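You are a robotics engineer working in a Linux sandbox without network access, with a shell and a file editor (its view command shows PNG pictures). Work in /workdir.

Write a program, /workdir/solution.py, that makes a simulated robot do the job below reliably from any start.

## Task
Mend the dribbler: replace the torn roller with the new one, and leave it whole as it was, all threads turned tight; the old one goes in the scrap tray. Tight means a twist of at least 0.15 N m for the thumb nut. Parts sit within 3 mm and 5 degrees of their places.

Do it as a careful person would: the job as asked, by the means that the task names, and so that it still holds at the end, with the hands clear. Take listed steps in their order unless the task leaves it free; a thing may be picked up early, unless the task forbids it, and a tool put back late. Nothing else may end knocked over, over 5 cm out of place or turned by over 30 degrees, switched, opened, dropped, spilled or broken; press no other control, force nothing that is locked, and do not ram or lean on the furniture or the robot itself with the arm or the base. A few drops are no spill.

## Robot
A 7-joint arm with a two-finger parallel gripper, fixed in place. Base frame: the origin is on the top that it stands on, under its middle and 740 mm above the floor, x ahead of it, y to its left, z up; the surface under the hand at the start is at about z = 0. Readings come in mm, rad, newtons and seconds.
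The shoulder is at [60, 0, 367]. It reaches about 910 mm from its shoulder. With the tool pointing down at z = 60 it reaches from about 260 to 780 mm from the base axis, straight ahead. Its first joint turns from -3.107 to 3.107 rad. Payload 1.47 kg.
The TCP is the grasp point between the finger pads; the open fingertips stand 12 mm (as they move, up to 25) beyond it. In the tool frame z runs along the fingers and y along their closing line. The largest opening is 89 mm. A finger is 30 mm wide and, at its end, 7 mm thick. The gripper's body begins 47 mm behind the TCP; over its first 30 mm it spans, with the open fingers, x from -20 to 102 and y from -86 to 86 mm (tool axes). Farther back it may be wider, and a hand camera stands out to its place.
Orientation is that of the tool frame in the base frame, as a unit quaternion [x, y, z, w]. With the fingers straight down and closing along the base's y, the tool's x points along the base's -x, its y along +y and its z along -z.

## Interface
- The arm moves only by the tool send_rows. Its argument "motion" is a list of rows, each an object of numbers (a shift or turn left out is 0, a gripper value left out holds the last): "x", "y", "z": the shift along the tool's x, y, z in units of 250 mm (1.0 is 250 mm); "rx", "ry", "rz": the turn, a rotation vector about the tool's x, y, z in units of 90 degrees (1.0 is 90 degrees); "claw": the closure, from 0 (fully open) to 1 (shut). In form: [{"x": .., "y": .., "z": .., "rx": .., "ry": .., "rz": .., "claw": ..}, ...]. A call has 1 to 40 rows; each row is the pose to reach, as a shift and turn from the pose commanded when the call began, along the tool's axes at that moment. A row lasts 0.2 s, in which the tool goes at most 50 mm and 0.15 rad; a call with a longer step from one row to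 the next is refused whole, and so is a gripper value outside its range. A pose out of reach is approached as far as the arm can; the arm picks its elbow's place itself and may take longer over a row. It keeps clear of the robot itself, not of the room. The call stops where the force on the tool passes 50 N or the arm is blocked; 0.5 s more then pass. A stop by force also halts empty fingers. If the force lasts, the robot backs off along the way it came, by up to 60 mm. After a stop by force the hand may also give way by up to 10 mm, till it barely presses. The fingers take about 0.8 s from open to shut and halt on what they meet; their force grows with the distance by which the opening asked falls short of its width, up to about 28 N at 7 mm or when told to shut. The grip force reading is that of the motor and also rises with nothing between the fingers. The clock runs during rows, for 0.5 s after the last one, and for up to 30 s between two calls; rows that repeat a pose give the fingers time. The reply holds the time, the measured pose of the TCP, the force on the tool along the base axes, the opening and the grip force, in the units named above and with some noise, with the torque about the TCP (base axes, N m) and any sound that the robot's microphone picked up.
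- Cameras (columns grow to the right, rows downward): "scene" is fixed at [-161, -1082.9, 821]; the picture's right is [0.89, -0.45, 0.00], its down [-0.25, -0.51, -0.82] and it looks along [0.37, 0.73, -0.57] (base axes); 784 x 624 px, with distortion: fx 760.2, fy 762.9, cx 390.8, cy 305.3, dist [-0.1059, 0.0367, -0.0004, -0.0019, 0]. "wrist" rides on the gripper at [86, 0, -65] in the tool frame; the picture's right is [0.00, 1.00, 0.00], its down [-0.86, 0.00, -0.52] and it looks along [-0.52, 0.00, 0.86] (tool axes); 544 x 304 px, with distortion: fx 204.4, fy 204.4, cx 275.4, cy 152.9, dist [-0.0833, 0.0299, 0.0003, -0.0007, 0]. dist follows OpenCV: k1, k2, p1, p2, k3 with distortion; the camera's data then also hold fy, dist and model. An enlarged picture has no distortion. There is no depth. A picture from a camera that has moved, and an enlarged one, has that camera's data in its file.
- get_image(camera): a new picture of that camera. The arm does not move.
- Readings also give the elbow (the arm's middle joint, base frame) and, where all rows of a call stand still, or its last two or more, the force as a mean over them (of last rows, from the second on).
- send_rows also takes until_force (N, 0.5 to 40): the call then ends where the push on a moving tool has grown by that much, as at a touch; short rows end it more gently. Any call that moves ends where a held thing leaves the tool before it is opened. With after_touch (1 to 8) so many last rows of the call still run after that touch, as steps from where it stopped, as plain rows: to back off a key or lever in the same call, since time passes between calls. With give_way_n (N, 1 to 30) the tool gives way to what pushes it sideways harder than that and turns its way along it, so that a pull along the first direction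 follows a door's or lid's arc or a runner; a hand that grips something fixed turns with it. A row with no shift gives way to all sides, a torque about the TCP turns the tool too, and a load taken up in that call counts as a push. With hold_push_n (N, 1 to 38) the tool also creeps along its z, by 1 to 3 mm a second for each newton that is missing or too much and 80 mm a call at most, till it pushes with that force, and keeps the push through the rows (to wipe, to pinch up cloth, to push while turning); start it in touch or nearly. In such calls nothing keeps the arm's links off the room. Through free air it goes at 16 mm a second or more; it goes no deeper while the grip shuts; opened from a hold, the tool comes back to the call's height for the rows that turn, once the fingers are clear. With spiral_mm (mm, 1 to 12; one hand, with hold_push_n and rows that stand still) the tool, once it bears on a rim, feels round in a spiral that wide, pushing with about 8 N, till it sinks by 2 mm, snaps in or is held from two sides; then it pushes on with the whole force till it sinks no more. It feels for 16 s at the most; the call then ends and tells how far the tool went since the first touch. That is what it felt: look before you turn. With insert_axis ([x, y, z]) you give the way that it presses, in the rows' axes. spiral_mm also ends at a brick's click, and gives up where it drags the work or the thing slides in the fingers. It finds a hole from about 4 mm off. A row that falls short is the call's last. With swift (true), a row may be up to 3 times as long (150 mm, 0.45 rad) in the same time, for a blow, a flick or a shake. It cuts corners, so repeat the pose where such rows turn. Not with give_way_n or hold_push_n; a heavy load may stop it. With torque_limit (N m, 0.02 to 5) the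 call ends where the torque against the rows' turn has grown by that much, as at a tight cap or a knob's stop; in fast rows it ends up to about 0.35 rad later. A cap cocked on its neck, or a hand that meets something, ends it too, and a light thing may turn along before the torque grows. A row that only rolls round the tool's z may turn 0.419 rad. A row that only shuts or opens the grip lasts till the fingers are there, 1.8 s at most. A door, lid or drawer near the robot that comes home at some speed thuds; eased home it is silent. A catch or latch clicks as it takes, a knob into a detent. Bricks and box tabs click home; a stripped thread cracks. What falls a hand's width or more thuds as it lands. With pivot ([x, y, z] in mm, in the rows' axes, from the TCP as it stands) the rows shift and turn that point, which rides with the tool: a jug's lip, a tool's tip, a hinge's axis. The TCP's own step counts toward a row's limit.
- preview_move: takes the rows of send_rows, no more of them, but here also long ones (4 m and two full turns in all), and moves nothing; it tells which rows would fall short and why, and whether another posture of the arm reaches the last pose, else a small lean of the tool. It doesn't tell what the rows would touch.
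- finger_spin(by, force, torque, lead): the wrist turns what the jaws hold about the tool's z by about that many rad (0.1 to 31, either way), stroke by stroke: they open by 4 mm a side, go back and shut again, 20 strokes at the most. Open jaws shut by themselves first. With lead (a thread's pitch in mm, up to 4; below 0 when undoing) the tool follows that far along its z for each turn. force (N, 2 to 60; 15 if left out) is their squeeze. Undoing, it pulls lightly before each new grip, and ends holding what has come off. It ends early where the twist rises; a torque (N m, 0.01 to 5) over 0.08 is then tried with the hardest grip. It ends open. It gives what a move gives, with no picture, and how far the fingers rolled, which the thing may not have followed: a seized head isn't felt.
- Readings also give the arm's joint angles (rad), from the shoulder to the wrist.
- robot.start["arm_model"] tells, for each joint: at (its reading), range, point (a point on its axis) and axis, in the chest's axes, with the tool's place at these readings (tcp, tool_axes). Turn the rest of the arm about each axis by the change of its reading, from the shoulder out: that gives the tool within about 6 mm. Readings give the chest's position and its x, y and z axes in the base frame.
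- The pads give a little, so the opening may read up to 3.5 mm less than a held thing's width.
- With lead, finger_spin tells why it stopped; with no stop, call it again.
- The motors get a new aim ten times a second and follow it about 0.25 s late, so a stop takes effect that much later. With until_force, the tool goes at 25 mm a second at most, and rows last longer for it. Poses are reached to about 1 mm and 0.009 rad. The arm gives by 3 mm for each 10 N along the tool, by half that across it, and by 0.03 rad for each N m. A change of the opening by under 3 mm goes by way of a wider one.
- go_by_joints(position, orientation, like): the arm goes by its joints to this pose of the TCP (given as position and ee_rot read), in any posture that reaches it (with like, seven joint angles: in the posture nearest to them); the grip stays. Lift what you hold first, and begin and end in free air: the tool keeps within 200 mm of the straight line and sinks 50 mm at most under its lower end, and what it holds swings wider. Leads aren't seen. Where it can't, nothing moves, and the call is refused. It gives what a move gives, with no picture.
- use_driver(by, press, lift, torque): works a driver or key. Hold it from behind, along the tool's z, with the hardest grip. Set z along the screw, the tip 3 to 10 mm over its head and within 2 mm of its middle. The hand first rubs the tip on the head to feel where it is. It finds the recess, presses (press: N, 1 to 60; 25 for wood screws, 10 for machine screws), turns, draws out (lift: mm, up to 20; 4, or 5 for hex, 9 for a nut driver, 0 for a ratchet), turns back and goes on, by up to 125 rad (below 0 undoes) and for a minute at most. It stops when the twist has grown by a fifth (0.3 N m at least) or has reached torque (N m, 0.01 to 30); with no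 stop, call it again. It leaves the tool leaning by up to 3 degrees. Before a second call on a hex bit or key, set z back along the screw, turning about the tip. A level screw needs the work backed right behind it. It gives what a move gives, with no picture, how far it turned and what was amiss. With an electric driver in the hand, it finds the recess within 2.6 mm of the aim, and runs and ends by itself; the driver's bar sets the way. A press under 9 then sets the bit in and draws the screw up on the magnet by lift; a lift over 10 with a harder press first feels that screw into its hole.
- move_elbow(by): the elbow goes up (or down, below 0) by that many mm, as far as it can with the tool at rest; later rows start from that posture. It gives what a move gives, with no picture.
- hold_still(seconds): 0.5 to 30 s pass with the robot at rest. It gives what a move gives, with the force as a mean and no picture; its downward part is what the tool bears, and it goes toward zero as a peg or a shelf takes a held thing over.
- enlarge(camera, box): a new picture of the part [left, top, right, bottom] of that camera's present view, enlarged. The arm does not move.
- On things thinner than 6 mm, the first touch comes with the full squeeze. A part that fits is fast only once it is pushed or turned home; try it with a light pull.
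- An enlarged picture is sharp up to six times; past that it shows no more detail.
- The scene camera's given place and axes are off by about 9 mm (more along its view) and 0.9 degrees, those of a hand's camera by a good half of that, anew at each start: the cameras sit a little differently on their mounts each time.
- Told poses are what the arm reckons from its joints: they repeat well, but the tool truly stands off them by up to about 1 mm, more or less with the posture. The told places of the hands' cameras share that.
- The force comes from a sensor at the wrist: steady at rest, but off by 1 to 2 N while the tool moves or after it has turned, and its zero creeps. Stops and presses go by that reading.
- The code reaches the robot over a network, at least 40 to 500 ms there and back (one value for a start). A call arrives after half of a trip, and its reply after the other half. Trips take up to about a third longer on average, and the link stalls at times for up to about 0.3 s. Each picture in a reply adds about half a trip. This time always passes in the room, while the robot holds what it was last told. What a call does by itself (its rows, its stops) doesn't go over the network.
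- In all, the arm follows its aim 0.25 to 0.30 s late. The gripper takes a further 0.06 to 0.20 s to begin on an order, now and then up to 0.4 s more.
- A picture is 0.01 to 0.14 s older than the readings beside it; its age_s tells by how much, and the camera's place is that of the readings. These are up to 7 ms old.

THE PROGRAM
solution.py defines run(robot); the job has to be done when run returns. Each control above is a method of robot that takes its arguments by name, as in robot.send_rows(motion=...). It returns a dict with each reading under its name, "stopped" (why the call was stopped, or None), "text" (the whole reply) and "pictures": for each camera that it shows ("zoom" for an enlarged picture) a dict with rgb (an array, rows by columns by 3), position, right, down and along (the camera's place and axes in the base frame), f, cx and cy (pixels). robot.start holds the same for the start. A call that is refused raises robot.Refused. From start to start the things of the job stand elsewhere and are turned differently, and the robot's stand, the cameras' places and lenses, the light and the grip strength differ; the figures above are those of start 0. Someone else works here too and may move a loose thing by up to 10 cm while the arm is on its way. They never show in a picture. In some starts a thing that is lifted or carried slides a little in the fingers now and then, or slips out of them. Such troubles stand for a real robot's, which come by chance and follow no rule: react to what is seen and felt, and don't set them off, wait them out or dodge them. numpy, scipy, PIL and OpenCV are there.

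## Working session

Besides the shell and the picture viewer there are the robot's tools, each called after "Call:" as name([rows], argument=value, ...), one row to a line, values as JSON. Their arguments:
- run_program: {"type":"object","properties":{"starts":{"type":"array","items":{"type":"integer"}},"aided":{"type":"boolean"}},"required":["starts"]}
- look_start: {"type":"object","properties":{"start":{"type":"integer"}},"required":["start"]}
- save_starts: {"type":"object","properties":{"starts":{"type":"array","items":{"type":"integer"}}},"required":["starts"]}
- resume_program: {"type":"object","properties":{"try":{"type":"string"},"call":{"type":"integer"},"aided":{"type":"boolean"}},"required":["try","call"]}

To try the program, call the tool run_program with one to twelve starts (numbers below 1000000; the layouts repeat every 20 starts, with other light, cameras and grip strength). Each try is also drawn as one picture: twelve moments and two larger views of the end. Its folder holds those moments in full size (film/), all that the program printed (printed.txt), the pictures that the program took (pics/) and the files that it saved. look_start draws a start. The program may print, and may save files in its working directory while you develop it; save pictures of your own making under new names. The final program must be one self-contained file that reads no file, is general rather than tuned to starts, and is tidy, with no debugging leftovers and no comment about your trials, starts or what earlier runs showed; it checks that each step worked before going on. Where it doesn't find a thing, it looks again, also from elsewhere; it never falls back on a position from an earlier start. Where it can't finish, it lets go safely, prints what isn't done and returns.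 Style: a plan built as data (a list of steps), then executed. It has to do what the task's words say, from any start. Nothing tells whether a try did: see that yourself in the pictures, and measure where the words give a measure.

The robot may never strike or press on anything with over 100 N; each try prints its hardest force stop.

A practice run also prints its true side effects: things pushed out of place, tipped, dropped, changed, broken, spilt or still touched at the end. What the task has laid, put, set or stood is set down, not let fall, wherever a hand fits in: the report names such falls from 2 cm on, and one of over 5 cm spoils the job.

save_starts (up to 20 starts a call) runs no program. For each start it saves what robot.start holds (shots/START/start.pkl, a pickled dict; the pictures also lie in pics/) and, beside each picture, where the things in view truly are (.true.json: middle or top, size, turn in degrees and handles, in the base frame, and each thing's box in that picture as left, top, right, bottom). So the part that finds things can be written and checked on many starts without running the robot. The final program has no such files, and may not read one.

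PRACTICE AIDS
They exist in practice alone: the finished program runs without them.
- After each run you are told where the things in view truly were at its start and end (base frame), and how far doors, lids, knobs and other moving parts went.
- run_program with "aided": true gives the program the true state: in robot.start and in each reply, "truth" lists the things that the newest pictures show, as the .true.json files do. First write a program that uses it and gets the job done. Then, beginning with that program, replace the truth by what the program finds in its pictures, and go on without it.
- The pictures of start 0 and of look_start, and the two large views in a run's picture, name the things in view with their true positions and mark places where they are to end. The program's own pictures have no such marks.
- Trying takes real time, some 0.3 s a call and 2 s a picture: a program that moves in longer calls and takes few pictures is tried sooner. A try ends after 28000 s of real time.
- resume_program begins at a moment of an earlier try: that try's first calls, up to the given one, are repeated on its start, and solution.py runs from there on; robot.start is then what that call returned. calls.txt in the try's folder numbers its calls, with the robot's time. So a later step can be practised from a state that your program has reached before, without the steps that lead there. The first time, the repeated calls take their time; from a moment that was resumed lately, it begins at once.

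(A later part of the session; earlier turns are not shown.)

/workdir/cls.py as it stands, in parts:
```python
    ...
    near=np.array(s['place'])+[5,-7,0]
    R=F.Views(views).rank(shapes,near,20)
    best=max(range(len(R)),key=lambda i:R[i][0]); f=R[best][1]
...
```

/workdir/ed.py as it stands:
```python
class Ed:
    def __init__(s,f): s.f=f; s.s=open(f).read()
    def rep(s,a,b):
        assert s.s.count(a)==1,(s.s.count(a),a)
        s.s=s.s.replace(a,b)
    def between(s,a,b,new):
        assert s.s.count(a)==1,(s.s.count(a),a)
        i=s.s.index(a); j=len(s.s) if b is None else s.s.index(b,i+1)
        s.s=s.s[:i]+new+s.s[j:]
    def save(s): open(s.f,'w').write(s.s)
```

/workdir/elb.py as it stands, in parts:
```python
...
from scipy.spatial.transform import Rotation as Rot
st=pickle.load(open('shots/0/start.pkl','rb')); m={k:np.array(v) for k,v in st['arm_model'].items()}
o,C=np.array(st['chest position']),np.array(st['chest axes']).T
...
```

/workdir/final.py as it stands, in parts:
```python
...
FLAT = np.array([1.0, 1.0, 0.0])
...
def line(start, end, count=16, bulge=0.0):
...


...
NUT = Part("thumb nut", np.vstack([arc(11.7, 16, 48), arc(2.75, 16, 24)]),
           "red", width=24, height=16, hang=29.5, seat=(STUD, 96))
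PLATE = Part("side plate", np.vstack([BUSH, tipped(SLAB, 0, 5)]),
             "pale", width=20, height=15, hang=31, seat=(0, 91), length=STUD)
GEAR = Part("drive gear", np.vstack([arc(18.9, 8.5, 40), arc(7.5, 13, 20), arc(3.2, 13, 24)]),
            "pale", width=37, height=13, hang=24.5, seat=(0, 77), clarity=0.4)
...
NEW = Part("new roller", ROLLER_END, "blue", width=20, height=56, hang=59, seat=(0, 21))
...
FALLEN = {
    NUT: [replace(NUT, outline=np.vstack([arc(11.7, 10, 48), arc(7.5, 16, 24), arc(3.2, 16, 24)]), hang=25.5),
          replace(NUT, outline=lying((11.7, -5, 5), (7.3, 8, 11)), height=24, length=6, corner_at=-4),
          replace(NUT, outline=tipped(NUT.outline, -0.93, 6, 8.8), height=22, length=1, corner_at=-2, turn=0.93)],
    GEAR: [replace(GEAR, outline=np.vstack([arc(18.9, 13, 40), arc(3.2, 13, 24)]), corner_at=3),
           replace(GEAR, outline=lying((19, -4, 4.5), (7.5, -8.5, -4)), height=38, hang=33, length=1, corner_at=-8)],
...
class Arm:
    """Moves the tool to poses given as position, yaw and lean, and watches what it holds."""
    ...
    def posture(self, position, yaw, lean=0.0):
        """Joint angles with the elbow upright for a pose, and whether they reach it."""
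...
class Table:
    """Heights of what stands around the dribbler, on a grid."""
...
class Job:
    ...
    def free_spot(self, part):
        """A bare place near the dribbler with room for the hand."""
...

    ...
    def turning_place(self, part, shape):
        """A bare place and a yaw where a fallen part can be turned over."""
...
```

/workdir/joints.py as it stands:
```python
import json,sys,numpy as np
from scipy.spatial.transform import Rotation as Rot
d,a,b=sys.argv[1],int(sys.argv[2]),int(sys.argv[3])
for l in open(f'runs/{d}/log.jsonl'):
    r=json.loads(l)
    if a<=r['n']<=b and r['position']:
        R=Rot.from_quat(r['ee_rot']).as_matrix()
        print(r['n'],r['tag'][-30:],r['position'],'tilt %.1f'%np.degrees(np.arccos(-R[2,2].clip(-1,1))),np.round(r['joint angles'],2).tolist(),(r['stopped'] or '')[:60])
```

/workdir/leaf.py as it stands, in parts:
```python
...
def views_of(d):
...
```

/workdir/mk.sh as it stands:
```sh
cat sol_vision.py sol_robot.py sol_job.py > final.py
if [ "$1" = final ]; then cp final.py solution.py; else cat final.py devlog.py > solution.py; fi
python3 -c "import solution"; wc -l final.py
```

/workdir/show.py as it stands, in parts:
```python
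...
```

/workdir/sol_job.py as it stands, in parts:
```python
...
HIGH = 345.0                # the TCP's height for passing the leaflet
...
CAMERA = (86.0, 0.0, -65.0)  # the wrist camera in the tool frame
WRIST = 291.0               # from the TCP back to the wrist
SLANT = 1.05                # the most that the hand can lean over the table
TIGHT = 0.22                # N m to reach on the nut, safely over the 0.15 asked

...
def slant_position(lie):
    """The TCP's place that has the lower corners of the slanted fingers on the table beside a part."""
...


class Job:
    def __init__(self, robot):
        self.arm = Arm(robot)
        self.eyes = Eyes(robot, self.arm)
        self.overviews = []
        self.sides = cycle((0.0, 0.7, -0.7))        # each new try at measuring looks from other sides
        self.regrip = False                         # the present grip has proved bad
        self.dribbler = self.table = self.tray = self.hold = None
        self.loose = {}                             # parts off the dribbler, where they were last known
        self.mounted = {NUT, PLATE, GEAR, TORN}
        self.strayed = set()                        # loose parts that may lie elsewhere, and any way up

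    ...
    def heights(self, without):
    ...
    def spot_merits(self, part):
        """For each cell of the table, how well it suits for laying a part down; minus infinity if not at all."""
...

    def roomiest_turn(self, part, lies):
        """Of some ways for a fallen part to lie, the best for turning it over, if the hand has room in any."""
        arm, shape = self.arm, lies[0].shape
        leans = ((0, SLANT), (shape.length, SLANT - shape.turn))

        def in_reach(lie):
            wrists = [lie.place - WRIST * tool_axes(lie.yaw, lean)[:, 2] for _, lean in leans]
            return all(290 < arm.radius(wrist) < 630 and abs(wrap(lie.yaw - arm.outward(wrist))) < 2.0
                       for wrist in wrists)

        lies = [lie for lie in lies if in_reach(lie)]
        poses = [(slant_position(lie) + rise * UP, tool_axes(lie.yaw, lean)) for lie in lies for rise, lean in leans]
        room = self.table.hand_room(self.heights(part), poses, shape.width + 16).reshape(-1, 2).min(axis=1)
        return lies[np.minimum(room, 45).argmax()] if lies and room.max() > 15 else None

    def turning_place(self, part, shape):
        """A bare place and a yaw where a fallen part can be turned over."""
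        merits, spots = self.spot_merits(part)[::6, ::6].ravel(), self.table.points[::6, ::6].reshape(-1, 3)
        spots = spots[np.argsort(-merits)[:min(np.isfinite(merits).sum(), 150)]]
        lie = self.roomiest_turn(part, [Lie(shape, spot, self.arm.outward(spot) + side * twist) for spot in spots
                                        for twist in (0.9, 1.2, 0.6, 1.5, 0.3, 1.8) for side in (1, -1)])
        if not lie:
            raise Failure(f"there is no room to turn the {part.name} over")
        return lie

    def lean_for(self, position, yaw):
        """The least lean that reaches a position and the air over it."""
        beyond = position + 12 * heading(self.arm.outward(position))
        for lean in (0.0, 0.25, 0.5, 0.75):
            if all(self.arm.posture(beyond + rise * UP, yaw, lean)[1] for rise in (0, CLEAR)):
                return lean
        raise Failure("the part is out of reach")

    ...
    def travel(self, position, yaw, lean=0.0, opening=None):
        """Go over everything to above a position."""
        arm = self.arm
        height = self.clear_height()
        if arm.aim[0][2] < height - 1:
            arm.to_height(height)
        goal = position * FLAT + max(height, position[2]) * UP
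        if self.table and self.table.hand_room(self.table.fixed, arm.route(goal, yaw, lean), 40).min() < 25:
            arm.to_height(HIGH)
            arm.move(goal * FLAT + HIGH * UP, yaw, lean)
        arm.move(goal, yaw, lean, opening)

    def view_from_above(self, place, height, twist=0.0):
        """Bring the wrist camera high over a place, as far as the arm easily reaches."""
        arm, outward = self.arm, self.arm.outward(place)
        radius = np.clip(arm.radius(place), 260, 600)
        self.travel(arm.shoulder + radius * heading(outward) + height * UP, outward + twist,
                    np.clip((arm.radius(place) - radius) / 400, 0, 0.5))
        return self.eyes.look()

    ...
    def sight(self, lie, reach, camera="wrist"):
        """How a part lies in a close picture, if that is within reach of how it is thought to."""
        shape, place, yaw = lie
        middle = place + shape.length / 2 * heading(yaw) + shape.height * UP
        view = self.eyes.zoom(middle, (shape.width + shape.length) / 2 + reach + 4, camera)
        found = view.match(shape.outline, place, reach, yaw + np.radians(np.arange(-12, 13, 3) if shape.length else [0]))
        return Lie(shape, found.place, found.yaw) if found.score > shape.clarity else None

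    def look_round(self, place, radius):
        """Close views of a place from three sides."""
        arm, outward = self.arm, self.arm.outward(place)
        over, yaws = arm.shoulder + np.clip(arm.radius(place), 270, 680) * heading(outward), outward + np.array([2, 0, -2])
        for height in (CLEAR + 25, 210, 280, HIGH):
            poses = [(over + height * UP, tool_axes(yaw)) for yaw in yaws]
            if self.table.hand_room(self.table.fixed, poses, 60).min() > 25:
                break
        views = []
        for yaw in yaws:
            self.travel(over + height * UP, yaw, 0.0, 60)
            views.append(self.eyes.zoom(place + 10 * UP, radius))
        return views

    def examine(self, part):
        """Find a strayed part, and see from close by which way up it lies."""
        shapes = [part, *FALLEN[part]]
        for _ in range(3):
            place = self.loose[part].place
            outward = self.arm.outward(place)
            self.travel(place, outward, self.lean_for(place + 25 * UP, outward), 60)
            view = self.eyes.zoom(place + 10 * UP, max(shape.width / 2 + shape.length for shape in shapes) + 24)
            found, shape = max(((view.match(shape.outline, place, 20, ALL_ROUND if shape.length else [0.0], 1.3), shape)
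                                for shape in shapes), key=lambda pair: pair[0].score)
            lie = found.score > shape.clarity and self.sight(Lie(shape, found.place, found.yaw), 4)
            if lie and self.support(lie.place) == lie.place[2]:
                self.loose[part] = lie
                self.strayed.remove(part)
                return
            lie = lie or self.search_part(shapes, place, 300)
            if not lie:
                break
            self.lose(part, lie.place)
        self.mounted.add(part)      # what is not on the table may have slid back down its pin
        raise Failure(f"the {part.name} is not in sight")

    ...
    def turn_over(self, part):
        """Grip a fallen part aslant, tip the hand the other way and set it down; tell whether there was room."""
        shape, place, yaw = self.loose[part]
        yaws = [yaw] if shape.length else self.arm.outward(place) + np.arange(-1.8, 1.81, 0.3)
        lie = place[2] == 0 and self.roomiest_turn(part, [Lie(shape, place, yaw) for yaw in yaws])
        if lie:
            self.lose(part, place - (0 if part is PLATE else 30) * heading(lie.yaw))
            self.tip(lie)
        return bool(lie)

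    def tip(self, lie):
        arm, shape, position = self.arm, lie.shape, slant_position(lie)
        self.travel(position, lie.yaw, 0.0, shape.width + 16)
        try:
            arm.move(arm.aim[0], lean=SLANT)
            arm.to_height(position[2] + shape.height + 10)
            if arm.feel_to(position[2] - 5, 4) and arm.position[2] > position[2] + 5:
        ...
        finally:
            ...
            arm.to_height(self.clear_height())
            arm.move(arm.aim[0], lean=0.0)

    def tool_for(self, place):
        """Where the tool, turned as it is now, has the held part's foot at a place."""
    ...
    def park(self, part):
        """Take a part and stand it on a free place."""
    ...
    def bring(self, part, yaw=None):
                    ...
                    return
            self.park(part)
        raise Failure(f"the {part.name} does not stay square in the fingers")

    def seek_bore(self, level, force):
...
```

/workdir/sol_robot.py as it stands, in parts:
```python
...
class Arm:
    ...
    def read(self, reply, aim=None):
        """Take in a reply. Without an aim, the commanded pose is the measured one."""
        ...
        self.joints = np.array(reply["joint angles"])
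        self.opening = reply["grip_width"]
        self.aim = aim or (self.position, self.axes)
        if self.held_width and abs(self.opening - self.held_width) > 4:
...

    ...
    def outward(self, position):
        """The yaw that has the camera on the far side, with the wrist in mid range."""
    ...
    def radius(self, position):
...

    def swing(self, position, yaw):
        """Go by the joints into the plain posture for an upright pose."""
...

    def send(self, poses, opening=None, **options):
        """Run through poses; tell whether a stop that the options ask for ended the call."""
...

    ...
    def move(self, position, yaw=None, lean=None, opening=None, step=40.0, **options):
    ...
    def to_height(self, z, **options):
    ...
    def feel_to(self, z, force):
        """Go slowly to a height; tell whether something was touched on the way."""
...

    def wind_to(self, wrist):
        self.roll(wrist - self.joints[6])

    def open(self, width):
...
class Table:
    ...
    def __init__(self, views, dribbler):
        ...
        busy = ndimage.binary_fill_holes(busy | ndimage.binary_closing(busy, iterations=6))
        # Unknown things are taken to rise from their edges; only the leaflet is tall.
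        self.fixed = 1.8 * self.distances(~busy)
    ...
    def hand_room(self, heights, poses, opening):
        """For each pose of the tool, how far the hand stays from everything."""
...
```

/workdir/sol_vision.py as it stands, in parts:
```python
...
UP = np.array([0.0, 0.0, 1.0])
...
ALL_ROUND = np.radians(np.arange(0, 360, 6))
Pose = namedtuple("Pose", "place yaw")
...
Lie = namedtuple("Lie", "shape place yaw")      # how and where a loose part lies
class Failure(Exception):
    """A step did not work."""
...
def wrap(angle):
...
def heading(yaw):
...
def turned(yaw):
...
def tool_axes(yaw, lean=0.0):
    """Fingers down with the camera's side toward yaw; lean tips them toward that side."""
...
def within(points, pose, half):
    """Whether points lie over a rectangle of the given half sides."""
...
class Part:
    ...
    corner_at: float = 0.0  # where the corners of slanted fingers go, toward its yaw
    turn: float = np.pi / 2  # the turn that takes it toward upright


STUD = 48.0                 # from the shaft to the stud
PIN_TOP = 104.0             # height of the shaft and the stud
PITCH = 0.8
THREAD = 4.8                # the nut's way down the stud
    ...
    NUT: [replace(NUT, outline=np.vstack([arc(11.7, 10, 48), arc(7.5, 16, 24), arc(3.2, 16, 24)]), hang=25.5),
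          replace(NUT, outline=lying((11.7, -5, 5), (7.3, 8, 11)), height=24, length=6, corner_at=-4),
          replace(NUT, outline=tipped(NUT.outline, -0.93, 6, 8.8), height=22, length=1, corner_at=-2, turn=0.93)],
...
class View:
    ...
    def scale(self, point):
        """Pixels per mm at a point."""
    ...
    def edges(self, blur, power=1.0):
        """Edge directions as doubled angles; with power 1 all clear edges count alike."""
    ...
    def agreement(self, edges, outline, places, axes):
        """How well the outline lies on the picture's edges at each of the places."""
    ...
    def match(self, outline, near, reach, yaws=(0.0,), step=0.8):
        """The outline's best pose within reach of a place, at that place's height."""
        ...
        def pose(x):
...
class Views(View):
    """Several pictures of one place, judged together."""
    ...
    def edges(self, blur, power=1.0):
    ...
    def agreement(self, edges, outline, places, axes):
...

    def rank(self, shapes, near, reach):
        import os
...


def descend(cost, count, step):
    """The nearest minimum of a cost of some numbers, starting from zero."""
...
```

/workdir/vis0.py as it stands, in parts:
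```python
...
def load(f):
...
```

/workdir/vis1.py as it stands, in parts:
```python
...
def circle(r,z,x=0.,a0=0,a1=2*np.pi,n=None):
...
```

```bash
cd /workdir; cat > e5.py <<'EOF'
from ed import Ed
e=Ed('sol_vision.py')
e.between("    def rank(","def descend(",'''    def identify(self, shapes, near, reach):
        """The shape, either way round, that accounts for the most of the sharp edges near a place, and its pose."""
        sharp, tried = self.edges(0.3 * self.scale(near), 0.6), []
        for shape in shapes:
            place, yaw, _ = self.match(shape.outline, near, reach, ALL_ROUND if shape.length else [0.0], 1.6)
            tried.append((shape, self.match(shape.outline, place, 2, yaw + shape.yaws(3))))
            if shape.length:
                far_end = place + shape.length * heading(yaw)
                tried.append((shape, self.match(shape.outline, far_end, 11, yaw + np.pi + shape.yaws(3))))
        merits = [self.agreement(sharp, shape.outline, found.place[None], turned(found.yaw))[0]
                  * np.sqrt(len(shape.outline)) for shape, found in tried]
        return tried[np.argmax(merits)]


''')
e.rep('''    turn: float = np.pi / 2  # the turn that takes it toward upright
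''','''    turn: float = np.pi / 2  # the turn that takes it toward upright

    def yaws(self, degrees):
        """Changes of yaw to try, up to so many degrees either way."""
        return np.radians(np.arange(-degrees, degrees + 1, 3) if self.length else [0])
''')
e.rep("height=24, length=6, corner_at=-4),","height=24, length=6, clarity=0.4,\n                  corner_at=-4),")
e.save()

e=Ed('sol_robot.py')
e.rep('''        self.opening = reply["grip_width"]
''','''        self.elbow = np.array(reply["elbow"], float)
        self.opening = reply["grip_width"]
''')
e.rep('''    def send(self, poses''','''    def right_elbow(self):
        """Raise the elbow if it has wandered aside, where it could meet a wall."""
        if abs((self.elbow - self.shoulder) @ heading(self.outward(self.position) + np.pi / 2)) > 70:
            reply = self.robot.move_elbow(by=200)
            self.read(reply, None if reply["stopped"] else self.aim)

    def send(self, poses''')
e.rep('''    def wind_to(self, wrist):
''','''    def wind_to(self, wrist):
        self.right_elbow()
''')
e.rep('''        # Unknown things are taken to rise''','''        rim = ~within(self.points, Pose(dribbler.place, 0.0), (self.REACH - 1, self.REACH - 1))
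        self.beyond = ndimage.binary_propagation(rim, mask=rim | busy | ~self.seen)     # off the bare table
        # Unknown things are taken to rise''')
e.save()

e=Ed('sol_job.py')
e.rep('''        room = self.table.hand_room(self.heights(part), poses, shape.width + 16).reshape(-1, 2).min(axis=1)''',
'''        heights = np.maximum(self.heights(part), HIGH * self.table.beyond)
        room = self.table.hand_room(heights, poses, shape.width + 16).reshape(-1, 2).min(axis=1)''')
e.rep('''            arm.to_height(height)
        goal = position''','''            arm.to_height(height)
        arm.right_elbow()
        goal = position''')
e.rep('''        radius = np.clip(arm.radius(place), 260, 600)''','''        radius = np.clip(arm.radius(place), 330, 600)''')
e.rep("yaw + np.radians(np.arange(-12, 13, 3) if shape.length else [0]))","yaw + shape.yaws(12))")
e.rep('''        return views

    def examine''','''        return Views(views)

    def examine''')
e.between('''            outward = self.arm.outward(place)
            self.travel(place, outward, self.lean_for(place + 25''','''            if lie and self.support''','''            views = self.look_round(place, max(shape.width / 2 + shape.length for shape in shapes) + 24)
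            shape, found = views.identify(shapes, place, 20)
            lie = found.score > shape.clarity and Lie(shape, found.place, found.yaw)
''')
e.rep('''            self.park(part)
        raise Failure(f"the {part.name} does not stay square''','''            self.park(part)
            self.strayed.add(part)
        raise Failure(f"the {part.name} does not stay square''')
e.rep('''        self.hold = None
        self.arm.open(max(self.arm.opening, 20) + 12)
        self.arm.to_height(max(''','''        if self.arm.held_width:
            self.arm.feel_to(15, 4)
        self.hold = None
        self.arm.open(max(self.arm.opening, 20) + 12)
        self.arm.to_height(max(''')
e.rep('''            arm.move(arm.aim[0], lean=0.0)

    def tool_for''','''            arm.move(arm.aim[0], lean=0.0)

    def tool_for''')
e.save()
e=Ed('cls.py')
e.between("    R=F.Views(views).rank",None,'''    shape,f=F.Views(views).identify(shapes,near,20); best=shapes.index(shape)
    ey=np.degrees(F.wrap(f.yaw-s['yaw'])) if shape.length else 0
    if 'roller' in s['name']: ey=(ey+90)%180-90
    single=[round(float(v.match(shape.outline,f.place,6,f.yaw+shape.yaws(12)).score),2) for v in views]
    print(d[-3:],s['name'][:5],s['idx'],'t',s['tilt'],'OK ' if best==s['idx'] and abs(ey)<25 else 'BAD %d'%best,'q',round(float(f.score),2),single,np.round(f.place-s['place'],1)[:2],round(ey))
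''')
e.save()
EOF
python3 e5.py; sh mk.sh; cat devtest.py >> solution.py; python3 - <<'EOF'
import json,glob,numpy as np
r=[]
for f in glob.glob('shots/*/pics/*scene.true.json')+glob.glob('shots/*/*scene.true.json'):
    T=json.load(open(f)); T=T if isinstance(T,list) else T.get('things',T)
    for t in T:
        if 'nut' in t['name'] and 'centre' in t: r.append((round(np.hypot(t['centre'][0]-60,t['centre'][1])),round(np.degrees(np.arctan2(t['centre'][1],t['centre'][0]-60)))))
print(sorted(set(r)))
EOF
```

```text
1317 final.py
[(356, 29), (375, -17), (385, -57), (389, -74), (401, -27), (401, 25), (402, -10), (406, -67), (414, -66), (443, -14), (452, 29), (466, -23), (486, -17), (487, -36), (512, -25), (532, -20)]
```

Call:
run_program(starts=[22,7], aided=true)

```text
start 22: the program ran to its end; ended at 1260 s after 734 calls; force stops 0; side effects: none; picture: runs/022_start22/film.png
truly, at the start (base frame, mm): new roller middle [294.0, -248.0, 28.0], turned -167.0 degrees; drive gear middle [230.0, -425.0, 84.0], turned 90.0 degrees; side plate middle [230.0, -401.0, 98.0], turned 90.0 degrees; thumb nut middle [230.0, -377.0, 104.0], turned 90.0 degrees; torn roller middle [230.0, -425.0, 49.0], turned 90.0 degrees; scrap tray top [304.0, -597.0, 4.0], turned 117.0 degrees; leaflet middle [-36.0, -467.0, 133.0], turned 98.0 degrees
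truly, at the end (base frame, mm): new roller middle [469.0, -282.0, 28.0], turned -170.0 degrees; drive gear middle [123.0, -287.0, 7.0], turned 113.0 degrees; side plate middle [358.0, -318.0, 8.0], turned 89.0 degrees; thumb nut middle [366.0, -402.0, 8.0], turned -54.0 degrees; torn roller middle [303.0, -594.0, 32.0], turned -145.0 degrees; scrap tray top [304.0, -598.0, 4.0], turned 117.0 degrees; scrap tray middle [304.0, -598.0, 15.0], turned 117.0 degrees
thumb 0 tilt 0 [398.0, -377.0, 8.0]; thumb 2 tilt 90 [404.0, -345.0, 12.0]; thumb 1 tilt 180 [411.0, -313.0, 8.0]; thumb 2 tilt 90 [404.0, -346.0, 12.0]; thumb 0 tilt 0 [410.0, -313.0, 8.0]; thumb 3 tilt 52 [400.0, -358.0, 11.0]; thumb 3 tilt 52 [397.0, -379.0, 11.0]; thumb 0 tilt 0 [400.0, -360.0, 8.0]; 
side  0 tilt 0 [389.0, -328.0, 8.0]; side  2 tilt 169 [407.0, -280.0, 5.0]; side  2 tilt 169 [390.0, -327.0, 5.0]; side  0 tilt 0 [408.0, -282.0, 8.0]; 
drive 0 tilt 0 [470.0, -306.0, 7.0]; drive 2 tilt 90 [466.0, -276.0, 19.0]; drive 1 tilt 180 [465.0, -255.0, 7.0]; drive 2 tilt 90 [469.0, -279.0, 18.0]; drive 0 tilt 0 [468.0, -254.0, 7.0]; 
torn  0 tilt 0 [471.0, -306.0, 28.0]; torn  1 tilt 90 [471.0, -275.0, 10.0]; torn  1 tilt 90 [470.0, -316.0, 10.0]; torn  0 tilt 180 [468.0, -281.0, 28.0]; 
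new r 0 tilt 0 [471.0, -306.0, 28.0]; new r 1 tilt 90 [466.0, -275.0, 10.0]; new r 1 tilt 90 [470.0, -317.0, 10.0]; new r 0 tilt 180 [469.0, -282.0, 28.0]; 
The dribbler is mended and the torn roller is in the scrap tray.
t 1259.3 calls 734

start 7: the program ran to its end; ended at 659 s after 386 calls; force stops 0; side effects: roller new is still touched; picture: runs/022_start7/film.png
truly, at the start (base frame, mm): new roller middle [371.0, -68.0, 28.0], turned -43.0 degrees; drive gear middle [492.0, -180.0, 84.0], turned -45.0 degrees; side plate middle [508.0, -197.0, 98.0], turned -45.0 degrees; thumb nut middle [525.0, -214.0, 104.0], turned -45.0 degrees; torn roller middle [492.0, -180.0, 49.0], turned -45.0 degrees; scrap tray top [289.0, -126.0, 4.0], turned -43.0 degrees; scrap tray middle [289.0, -126.0, 15.0], turned -43.0 degrees
truly, at the end (base frame, mm): new roller middle [372.0, -69.0, 158.0], turned -43.0 degrees; drive gear middle [332.0, -270.0, 7.0], turned -45.0 degrees; side plate middle [492.0, -353.0, 8.0], turned -45.0 degrees; thumb nut middle [413.0, -298.0, 8.0], turned 56.0 degrees; torn roller middle [306.0, -135.0, 32.0], turned -29.0 degrees; scrap tray top [289.0, -126.0, 4.0], turned -43.0 degrees; scrap tray middle [289.0, -126.0, 15.0], turned -43.0 degrees; leaflet middle [692.0, -127.0, 133.0], turned -37.0 degrees
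thumb 0 tilt 0 [397.0, -372.0, 8.0]; thumb 2 tilt 0 [390.0, -319.0, 8.0]; thumb 1 tilt 90 [385.0, -281.0, 12.0]; not seen thumb nut
thumb 2 tilt 180 [395.0, -345.0, 8.0]; cycle thumb nut: the fingers closed to 0 mm instead of 24 mm
cycle side plate: there is no room to turn the side plate over
cycle drive gear: there is no room to turn the drive gear over
cycle torn roller: there is no room to turn the torn roller over
cycle new roller: there is no room to turn the new roller over
The dribbler is mended and the torn roller is in the scrap tray.
t 658.8 calls 386
```

```bash
cd /workdir; python3 cls.py 'runs/022*'; python3 elb.py 'runs/022*'|tail -2; python3 show.py 022_start7 tip 14 nut; cat leaf.py | head -40
```

```text
t22 thumb 0 t 0 OK  q 0.94 [0.95, 0.95, 0.95] [-0.3  0.3] 0
t22 thumb 2 t 90 OK  q 0.67 [0.73, 0.7, 0.63] [-1.4 -5.5] 0
t22 thumb 1 t 180 OK  q 0.8 [0.83, 0.78, 0.83] [-0.  -0.1] 0
t22 thumb 2 t 90 OK  q 0.63 [0.73, 0.64, 0.57] [-0.8 -0.4] 0
t22 thumb 0 t 0 OK  q 0.95 [0.95, 0.95, 0.95] [-0.8  0.5] 0
t22 thumb 3 t 52 OK  q 0.83 [0.64, 0.94, 0.94] [-1.5 -4.8] 0
t22 thumb 3 t 52 OK  q 0.68 [0.79, 0.67, 0.66] [-0.  -0.2] 0
t22 thumb 0 t 0 OK  q 0.94 [0.95, 0.95, 0.95] [-0.2  0.5] 0
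t22 side  0 t 0 OK  q 0.92 [0.87, 0.95, 0.95] [-0.3  0.1] 0
t22 side  2 t 169 OK  q 0.96 [0.98, 0.97, 0.95] [-0.8 -0.2] 0
t22 side  2 t 169 OK  q 0.98 [0.97, 0.98, 0.98] [-0.6  0.7] 1
t22 side  0 t 0 OK  q 0.92 [0.95, 0.93, 0.91] [-0.   0.3] 1
t22 drive 0 t 0 OK  q 0.75 [0.74, 0.76, 0.75] [-0.1  0.4] 0
t22 drive 2 t 90 OK  q 0.67 [0.65, 0.72, 0.64] [-0.2  4.2] 0
t22 drive 1 t 180 OK  q 0.83 [0.83, 0.84, 0.83] [-0.5  0.1] 0
t22 drive 2 t 90 OK  q 0.66 [0.74, 0.71, 0.57] [0.5 0.3] 0
t22 drive 0 t 0 OK  q 0.77 [0.76, 0.8, 0.75] [-0.4 -0.1] 0
t22 torn  0 t 0 OK  q 0.88 [0.94, 0.96, 0.75] [-0.4 -0.1] 0
t22 torn  1 t 90 OK  q 0.65 [0.64, 0.73, 0.64] [ -0.  -19.9] 0
t22 torn  1 t 90 OK  q 0.66 [0.62, 0.71, 0.64] [-0.7  0.2] 0
t22 torn  0 t 180 OK  q 0.84 [0.92, 0.92, 0.74] [-0.1 -0.1] 0
t22 new r 0 t 0 OK  q 0.95 [0.97, 0.97, 0.92] [ 0.2 -0.1] 0
t22 new r 1 t 90 OK  q 0.88 [0.89, 0.89, 0.89] [  0.6 -19.8] -1
t22 new r 1 t 90 OK  q 0.89 [0.9, 0.9, 0.89] [-0.   0.4] 0
t22 new r 0 t 180 OK  q 0.93 [0.97, 0.96, 0.86] [-0.6 -0.2] 0
rt7 thumb 0 t 0 OK  q 0.91 [0.95, 0.94, 0.94] [-0.5 -0.6] 0
rt7 thumb 2 t 0 BAD 0 q 0.9 [0.94, 0.94, 0.94] [-0.2 -3.5] 0
rt7 thumb 1 t 90 BAD 2 q 0.62 [0.69, 0.66, 0.69] [ 0.5 -3.5] 180
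rt7 thumb 2 t 180 BAD 1 q 0.78 [0.79, 0.84, 0.77] [-0.4 -3.7] 0
022_start22 side -137 144 at 335 cycle_part.tip.shift min x 24 min z 485
022_start7 side -135 276 at 255 .take.take_loose.turn_over.tip min x 5 min z 288
116 cycle_part.tip.travel [395.2, -357.7, 155.6] w 39.9 F [0, 0, 0] Tz -0.01 j7 0.5  thumb[397, -372, 8]y-35t0 
117 cycle_part.tip [395.5, -357.1, 155.2] w 39.9 F [0, 0, 1] Tz -0.06 j7 2.0  thumb[397, -372, 8]y-35t0 
118 cycle_part.tip.to_height [394.9, -356.9, 50.6] w 39.9 F [0, 0, 1] Tz -0.06 j7 2.2  thumb[397, -372, 8]y-35t0 
119 tip.feel_to.to_height [395.5, -357.9, 25.4] w 39.9 F [0, 0, 0] Tz -0.03 j7 2.2 STOP thumb[397, -372, 8]y-35t0 
120 cycle_part.tip.shift [395.4, -357.8, 26.4] w 39.9 F [0, 0, 0] Tz -0.02 j7 2.2  thumb[397, -372, 8]y-35t0 
121 cycle_part.tip.grip [395.4, -357.8, 26.4] w 23.9 F [0, 0, 0] Tz 0.0 j7 2.2  thumb[397, -372, 8]y-34t0 
122 cycle_part.tip.to_height [394.7, -357.7, 54.6] w 23.9 F [0, 0, 0] Tz 0.0 j7 2.2  thumb[396, -372, 36]y-34t0 
123 cycle_part.tip [395.2, -357.9, 55.3] w 23.9 F [0, -1, -2] Tz -0.05 j7 0.6  thumb[393, -340, 41]y8t90 
124 tip.feel_to.to_height [395.4, -358.3, 29.5] w 23.9 F [0, 0, 1] Tz 0.0 j7 0.6 STOP thumb[393, -340, 15]y7t90 
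125 cycle_part.tip.open [395.3, -357.3, 29.4] w 39.9 F [0, 0, 0] Tz 0.02 j7 0.6  thumb[390, -319, 8]y-31t0 
126 cycle_part.tip.to_height [394.6, -357.2, 154.6] w 39.9 F [0, 0, 0] Tz 0.04 j7 0.6  thumb[390, -319, 8]y-31t0 
127 cycle_part.tip [395.3, -358.1, 154.4] w 39.9 F [0, 0, 0] Tz 0.02 j7 0.8  thumb[390, -319, 8]y-31t0 
128 record.where.rest [395.8, -357.7, 154.6] w 39.9 F [0, 0, 1] Tz 0.0 j7 0.8  thumb[390, -319, 8]y-31t0 
129 record.look_round.travel [392.7, -313.8, 155.3] w 60.0 F [1, 0, 0] Tz 0.0 j7 -1.4  thumb[390, -319, 8]y-31t0 
130 record.look_round.travel [393.3, -311.8, 154.7] w 60.0 F [0, 0, 1] Tz -0.01 j7 -1.5  thumb[390, -319, 8]y-31t0 
import glob,json,sys,time,numpy as np,cv2
from final import *
from vis0 import load
def views_of(d):
    L=[json.loads(l) for l in open(d+'/log.jsonl')]
    fix=np.array(json.load(open(sorted(glob.glob(d+'/p*survey*.json'))[0]))['fix'])
    fs=sorted(glob.glob(d+'/p*measure_dribbler.look.png'))
    fs=fs[:2] if int(d.split('/')[-1][:3])>=15 else fs[-2:]
    T={t['name']:t for r in L[:60] for t in r['truth'] or [] if 'centre' in t}
    a,b=np.array(T['drive gear']['centre'],float),np.array(T['thumb nut']['centre'],float)
    return [View(load(f)[0],fix) for f in fs],T,Pose(a*FLAT,bearing(b-a))
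def LEAF(run=134,top=265,half=210):
    return np.vstack([line([-half,0,0],[half,0,0],32),line([-half,run,top],[half,run,top],16)]+[line([s*half,0,0],[s*half,run,top],24) for s in(1,-1)])
if __name__=='__main__':
    ims=[]
    for d in ['runs/015_start210','runs/015_start207','runs/015_start202']:
        vs,T,dr=views_of(d); lf=T['leaflet']; R=turned(np.radians(lf['yaw'])); c=np.array(lf['centre'])*FLAT+R@[0,-96.5,0]
        for v in vs:
            im=v.picture['rgb'][:,:,::-1].copy()
            for p in v.project(c+LEAF()[:,:3]@R.T): cv2.circle(im,tuple(np.clip(p,-999,2000).round().astype(int).tolist()),1,(0,255,0),-1)
            ims.append(im)
    cv2.imwrite('/tmp/m.png',np.vstack([np.hstack(ims[i:i+2]) for i in range(0,len(ims),2)]))
    for d in sorted(glob.glob('runs/01[345]*')):
        vs,T,dr=views_of(d); lf=T['leaflet']; R=turned(np.radians(lf['yaw'])); c=np.array(lf['centre'])*FLAT+R@[0,-96.5,0]
        print(d[-7:],np.round((c-dr.place)@turned(dr.yaw))[:2],round(np.degrees(wrap(np.radians(lf['yaw'])-dr.yaw))),end='; ')
```

```bash
cd /workdir; python3 joints.py 022_start7 240 262 | cut -c1-130; cat > room.py <<'EOF'
import glob,json,pickle,sys,types,numpy as np,cv2,time
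from final import *
from leaf import views_of
st=pickle.load(open('shots/0/start.pkl','rb'))
def jobs():
    done=set()
    for d in sorted(glob.glob('runs/01[457]_*'),reverse=True):
        n=int(d.split('start')[1])%20
        if n in done: continue
        try: vs,T,dr=views_of(d)
        except Exception as e: continue
        done.add(n)
        j=Job(types.SimpleNamespace(start=st)); j.dribbler=dr; j.table=Table(vs,dr)
        L=[json.loads(l) for l in open(d+'/log.jsonl')]
        tr=[t for r in L[:60] for t in r['truth'] or [] if t['name']=='scrap tray'][0]
        j.tray=Pose(np.array(tr.get('centre',tr.get('top')),float)*FLAT,np.radians(tr['yaw']))
        j.loose[NEW]=Lie(NEW,np.array(T['new roller']['centre'])*FLAT,0.)
        for p in (NUT,PLATE,GEAR):
            s=j.free_spot(p); j.loose[p]=Lie(p,s-p.length/2*heading(dr.yaw),dr.yaw)
        yield n,j
if __name__=='__main__':
    ims=[]
    for n,j in sorted(jobs(),key=lambda p:p[0]):
        h=np.maximum(j.heights(None),0); im=cv2.applyColorMap(np.clip(np.sqrt(h)*16,0,255).astype(np.uint8),cv2.COLORMAP_VIRIDIS); im[j.table.beyond]=im[j.table.beyond]//2+60
        def px(p): c=(p-j.table.points[0,0])/4; return int(c[1]),int(c[0])
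        out=[]
        for p,s in ((NUT,FALLEN[NUT][1]),(PLATE,FALLEN[PLATE][1]),(GEAR,FALLEN[GEAR][1]),(NEW,FALLEN[NEW][0])):
            t=time.time()
            try:
                l=j.turning_place(p,s); cv2.line(im,px(l.place),px(l.place-250*heading(l.yaw)),(0,0,255),1); cv2.circle(im,px(l.place),3,(255,255,255),-1)
                out.append((round(j.arm.radius(l.place)),round(wrap(l.yaw-j.arm.outward(l.place)),1)))
            except Failure as e: out.append(None)
        cv2.circle(im,px(j.arm.shoulder),4,(0,255,255),-1); cv2.putText(im,str(n),(3,15),0,0.6,(255,255,255)); ims.append(im)
        print(n,[o and (int(o[0]),float(o[1])) for o in out],'%.1fs'%(time.time()-t))
    while len(ims)%5: ims.append(ims[0]*0)
    cv2.imwrite('m.png',np.vstack([np.hstack(ims[i:i+5]) for i in range(0,len(ims),5)]))
EOF
python3 room.py
```

```text
241 take.take_loose.lift.to_height [385.4, -312.5, 155.4] tilt 0.1 [-0.78, 0.23, 0.01, 2.31, -0.0, 0.6, 0.0] 
242 ake.take_loose.set_down.travel [396.1, -373.9, 155.1] tilt 0.1 [-0.73, 0.37, -0.12, 2.11, 0.07, 0.67, 0.55] 
243 .take_loose.set_down.to_height [396.1, -373.4, 60.1] tilt 0.1 [-0.77, 0.59, -0.06, 2.1, 0.08, 0.46, 0.54] 
244 ose.set_down.feel_to.to_height [395.8, -372.9, 25.5] tilt 0.2 [-0.78, 0.69, -0.05, 2.07, 0.1, 0.39, 0.53] stopped in row 11: t
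245 .take.take_loose.set_down.open [396.1, -373.6, 25.3] tilt 0.2 [-0.78, 0.69, -0.05, 2.07, 0.1, 0.39, 0.53] 
246 .take_loose.set_down.to_height [396.1, -373.0, 65.5] tilt 0.1 [-0.76, 0.58, -0.07, 2.1, 0.09, 0.47, 0.54] 
247 ne.look_round.travel.to_height [396.3, -373.6, 154.9] tilt 0.1 [-0.74, 0.36, -0.1, 2.11, 0.06, 0.67, 0.56] 
248 oose.examine.look_round.travel [396.3, -372.9, 154.9] tilt 0.2 [-1.16, 0.38, 0.33, 2.11, -0.2, 0.68, -1.85] 
250 oose.examine.look_round.travel [396.0, -373.1, 154.6] tilt 0.1 [-0.81, 0.36, -0.03, 2.11, 0.02, 0.67, -0.01] 
252 oose.examine.look_round.travel [396.2, -372.9, 154.7] tilt 0.2 [-0.5, 0.39, -0.35, 2.11, 0.21, 0.68, 1.85] 
254 ake_loose.turn_over.tip.travel [394.5, -359.5, 155.1] tilt 0.3 [-0.73, 0.34, -0.09, 2.15, 0.04, 0.65, 0.58] 
255 .take.take_loose.turn_over.tip [394.9, -358.9, 156.0] tilt 60.0 [0.76, 1.46, -1.42, 2.53, -0.84, -0.46, 2.35] 
256 _loose.turn_over.tip.to_height [393.9, -359.8, 50.9] tilt 60.1 [0.75, 1.72, -1.18, 2.41, -0.62, -0.46, 2.49] 
257 urn_over.tip.feel_to.to_height [394.7, -359.2, 25.4] tilt 60.0 [0.74, 1.77, -1.13, 2.37, -0.56, -0.44, 2.49] stopped in row 8:
258 take_loose.turn_over.tip.shift [395.0, -359.3, 26.3] tilt 60.0 [0.74, 1.76, -1.13, 2.37, -0.56, -0.44, 2.49] 
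259 .take_loose.turn_over.tip.grip [394.9, -359.4, 26.3] tilt 60.0 [0.74, 1.76, -1.13, 2.37, -0.56, -0.44, 2.49] 
260 _loose.turn_over.tip.to_height [394.3, -359.2, 55.4] tilt 60.1 [0.74, 1.71, -1.18, 2.42, -0.59, -0.47, 2.44] 
261 .take.take_loose.turn_over.tip [394.8, -359.7, 55.5] tilt 30.0 [-1.33, 0.92, 0.5, 1.62, -0.16, 1.15, 0.62] 
262 urn_over.tip.feel_to.to_height [395.0, -359.8, 29.5] tilt 29.9 [-1.31, 0.98, 0.47, 1.6, -0.17, 1.11, 0.61] stopped in row 9: t
0 [None, None, None, None] 0.3s
1 [None, None, None, None] 0.3s
2 [(511, -0.9), (473, -1.2), (511, -0.9), (511, -0.9)] 0.3s
3 [None, None, None, None] 0.3s
4 [(590, 1.5), None, (590, 1.5), (590, 1.5)] 0.3s
5 [None, None, None, None] 0.3s
6 [None, None, None, None] 0.3s
7 [None, None, None, (346, 1.2)] 0.3s
8 [None, None, None, (500, 0.6)] 0.3s
9 [(374, -0.9), (374, -0.9), None, (374, -0.9)] 0.3s
10 [(378, 0.9), None, (381, 0.9), (385, 0.9)] 0.3s
11 [None, (384, -1.2), None, (338, -1.2)] 0.3s
12 [None, None, None, None] 0.2s
13 [None, (345, -1.2), (432, -0.9), None] 0.3s
14 [None, None, None, None] 0.3s
15 [None, None, None, None] 0.3s
16 [None, None, None, None] 0.3s
17 [None, None, None, None] 0.3s
18 [(492, 0.6), None, None, None] 0.3s
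19 [None, None, None, None] 0.2s
```

View /workdir/m.png

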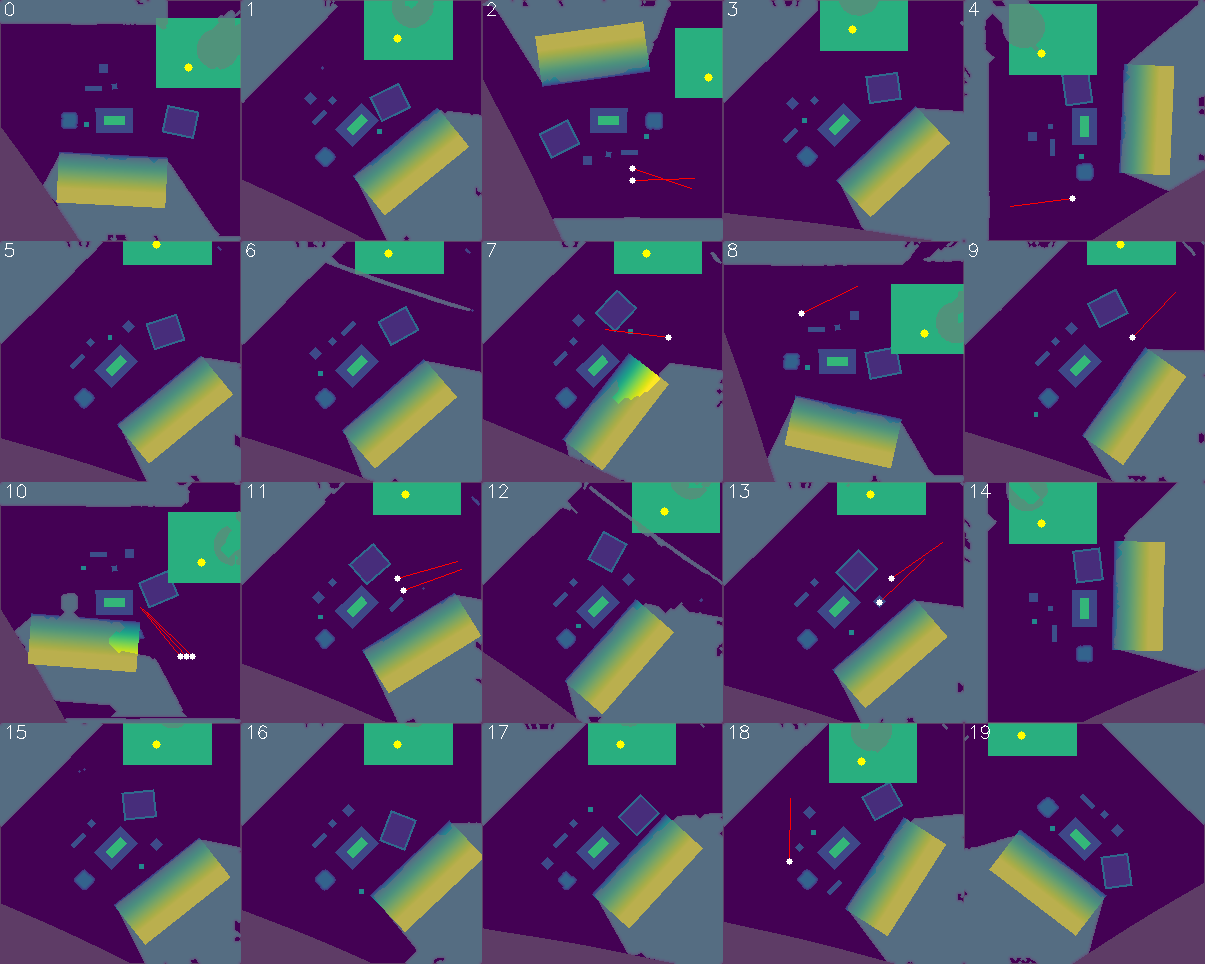

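```bash
cd /workdir; cat > ik.py <<'EOF'
import pickle,types,numpy as np
from final import *
from elb import pts
st=pickle.load(open('shots/0/start.pkl','rb')); a=Arm(types.SimpleNamespace(start=st))
print(a.model['range'].round(2).tolist())
def chk(R,t,lean,z):
    j,ok=a.posture(a.shoulder+[R,0,z],t,lean)
    return j,ok
for lean,z in ((1.05,26),(1.05,155),(-0.52,29),(-0.87,60)):
    print('lean',lean,'z',z,'  cells: j6/j7 (j3 if >.15)')
    for R in (300,360,420,480,540,600):
        row=[]
        for t in (0,0.4,0.8,1.2,1.6,2.0,2.4):
            j,ok=chk(R,t,lean,z)
            row.append(('%5.1f/%4.1f'%(j[5],j[6])+('(%4.1f)'%j[2] if abs(j[2])>.15 else '      ')) if ok else '     --         ')
        print(R,''.join(row))
EOF
python3 ik.py
```

```text
[[-3.05, 3.05], [-2.02, 2.06], [-3.05, 3.05], [-0.05, 3.16], [-3.05, 3.05], [-1.66, 3.11], [-3.05, 3.05]]
lean 1.05 z 26   cells: j6/j7 (j3 if >.15)
300  -1.7/ 1.3(-0.4) -1.6/-0.8       -0.0/-1.3( 0.5)  0.7/-3.1( 0.5)  1.1/-3.1        1.2/-3.0        1.3/-3.0      
360  -1.7/ 1.1(-0.5) -1.5/-0.5       -0.1/-1.0( 0.6)  1.0/-3.1        1.2/-2.9        1.3/-2.9        1.5/-2.9      
420  -1.6/ 0.0       -1.4/-0.4       -0.1/-0.9( 0.7)  1.1/-2.9        1.2/-2.8        1.4/-2.8        1.6/-2.9      
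480  -1.5/ 0.0       -1.3/-0.2       -0.0/-3.1( 1.1)  1.1/-2.8        1.3/-2.7        1.5/-2.7        1.8/-2.7      
540  -1.3/ 0.0       -1.2/-0.1        0.9/-2.9        1.1/-2.7        1.3/-2.6        1.7/-2.5           --         
600  -1.1/ 0.0       -1.0/ 0.0        0.9/-2.7        1.1/-2.6        1.4/-2.4           --              --         
lean 1.05 z 155   cells: j6/j7 (j3 if >.15)
300  -1.6/-2.1( 0.8)  0.9/-3.0        1.0/-2.9        1.1/-2.8        1.3/-2.8        1.4/-2.8        1.6/-2.9      
360      --           0.9/-3.0        1.0/-2.8        1.1/-2.8        1.3/-2.7        1.5/-2.8        1.7/-2.9      
420  -1.4/ 0.0        0.8/-2.9        1.0/-2.8        1.1/-2.7        1.3/-2.7        1.6/-2.7        1.8/-2.8      
480  -1.3/ 0.0       -1.1/-0.1        0.9/-2.7        1.1/-2.6        1.4/-2.6        1.6/-2.6        1.9/-2.7      
540  -1.1/ 0.0       -1.0/ 0.0        0.9/-2.6        1.1/-2.5        1.4/-2.5        1.8/-2.5           --         
600  -1.0/ 0.0       -0.9/ 0.2        0.9/-2.5        1.1/-2.4        1.5/-2.3           --              --         
lean -0.52 z 29   cells: j6/j7 (j3 if >.15)
300   0.8/-0.0        0.8/-0.1        0.7/-0.2        0.6/-0.2        0.6/-0.2        0.5/-0.2        0.5/-0.1      
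360   0.9/-0.0        0.9/-0.1        0.8/-0.3        0.7/-0.4        0.6/-0.4        0.5/-0.3        0.4/-0.3      
420   1.0/-0.0        1.0/-0.2        0.9/-0.3        0.8/-0.5        0.6/-0.5        0.5/-0.5        0.4/-0.5      
480   1.2/-0.0        1.1/-0.2        1.0/-0.4        0.9/-0.6        0.7/-0.7        0.5/-0.7        0.4/-0.7      
540   1.4/-0.0        1.3/-0.2        1.2/-0.5        1.0/-0.7        0.8/-0.8        0.6/-0.9        0.4/-0.9      
600      --              --           1.4/-0.6        1.1/-0.8        0.9/-0.9        0.6/-1.1        0.4/-1.2      
lean -0.87 z 60   cells: j6/j7 (j3 if >.15)
300   1.3/-0.0        1.3/-0.1        1.2/-0.2        1.1/-0.2        0.9/-0.2        0.9/-0.1        0.9/ 0.0      
360   1.4/-0.0        1.4/-0.1        1.3/-0.2        1.1/-0.3        1.0/-0.3        0.9/-0.2        0.8/-0.1      
420   1.6/-0.0        1.5/-0.2        1.4/-0.3        1.2/-0.4        1.0/-0.4        0.9/-0.3        0.8/-0.2      
480   1.8/-0.0        1.7/-0.2        1.5/-0.4        1.3/-0.5        1.1/-0.5        0.9/-0.4        0.7/-0.3      
540      --              --           1.8/-0.5        1.4/-0.6        1.1/-0.6        0.9/-0.6        0.7/-0.5      
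600      --              --              --           1.6/-0.8        1.2/-0.8        0.9/-0.7        0.7/-0.6      
```

```bash
cd /workdir; cat > e6.py <<'EOF'
from ed import Ed
e=Ed('sol_job.py')
e.between("    def roomiest_turn(","    def lean_for(",'''    def roomiest_turn(self, part, lies):
        """Of some ways for a fallen part to lie, the best for turning it over, if the arm can do so in any."""
        shape = lies[0].shape
        stages = [[(slant_position(lie) + rise * UP, lie.yaw, lean)
                   for rise, lean in ((0, SLANT), (shape.length, SLANT - shape.turn))] for lie in lies]
        poses = [(position, tool_axes(yaw, lean)) for pair in stages for position, yaw, lean in pair]
        heights = np.maximum(self.heights(part), HIGH * self.table.beyond)
        room = self.table.hand_room(heights, poses, shape.width + 16).reshape(-1, 2).min(axis=1)
        for i in np.argsort(-np.minimum(room, 45), kind="stable")[:60]:
            if room[i] > 15 and all(self.arm.at_ease(*stage) for stage in stages[i]):
                return lies[i]
        return None

    def turning_place(self, part, shape):
        """A bare place and a yaw where a fallen part can be turned over."""
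        merits, spots = self.spot_merits(part)[::5, ::5].ravel(), self.table.points[::5, ::5].reshape(-1, 3)
        merits[abs(self.arm.radius(spots) - 460) > 110] = -np.inf
        lies = [Lie(shape, spots[i], self.arm.outward(spots[i]) + twist) for i in np.argsort(-merits)[:250]
                for twist in TURNING_TWISTS if np.isfinite(merits[i])]
        lie = lies and self.roomiest_turn(part, lies)
        if not lie:
            raise Failure(f"there is no room to turn the {part.name} over")
        return lie

''')
e.rep("self.arm.outward(place) + np.arange(-1.8, 1.81, 0.3)","self.arm.outward(place) + TURNING_TWISTS")
e.rep('''WRIST = 291.0               # from the TCP back to the wrist
''','')
e.rep('''TIGHT = 0.22 ''','''TURNING_TWISTS = np.outer([1.6, 1.9, 1.3, 2.2], [1, -1]).ravel()    # yaws off outward that suit that lean
TIGHT = 0.22 ''')
e.save()
e=Ed('sol_robot.py')
e.rep('''    def swing(self''','''    def at_ease(self, position, yaw, lean):
        """Whether a pose is reached with the elbow upright and the wrist clear of its limits."""
        joints, reached = self.posture(position, yaw, lean)
        return reached and abs(joints[2]) < 0.15 and joints[5] > 0.3 and abs(joints[6]) < 2.97

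    def swing(self''')
e.save()
EOF
python3 e6.py; sh mk.sh; python3 room.py
```

```text
1320 final.py
0 [(483, 2.2), None, None, (512, 1.9)] 0.6s
1 [None, None, None, None] 0.3s
2 [(516, 2.2), (516, 2.2), (505, 2.2), (516, 2.2)] 0.6s
3 [None, None, None, None] 0.6s
4 [(485, -2.2), None, (485, -2.2), (470, 2.2)] 0.6s
5 [None, None, None, None] 0.6s
6 [None, None, None, None] 0.5s
7 [None, None, None, None] 0.5s
8 [None, None, None, None] 0.7s
9 [None, None, None, None] 0.5s
10 [None, None, None, None] 0.6s
11 [None, None, None, None] 0.5s
12 [None, None, None, None] 0.3s
13 [None, None, (355, 1.6), (355, -1.6)] 0.7s
14 [None, None, None, (520, 2.2)] 0.5s
15 [None, None, None, None] 0.5s
16 [None, None, None, None] 0.4s
17 [None, None, None, None] 0.4s
18 [(494, -2.2), None, (494, -2.2), None] 0.5s
19 [None, None, None, None] 0.4s
```

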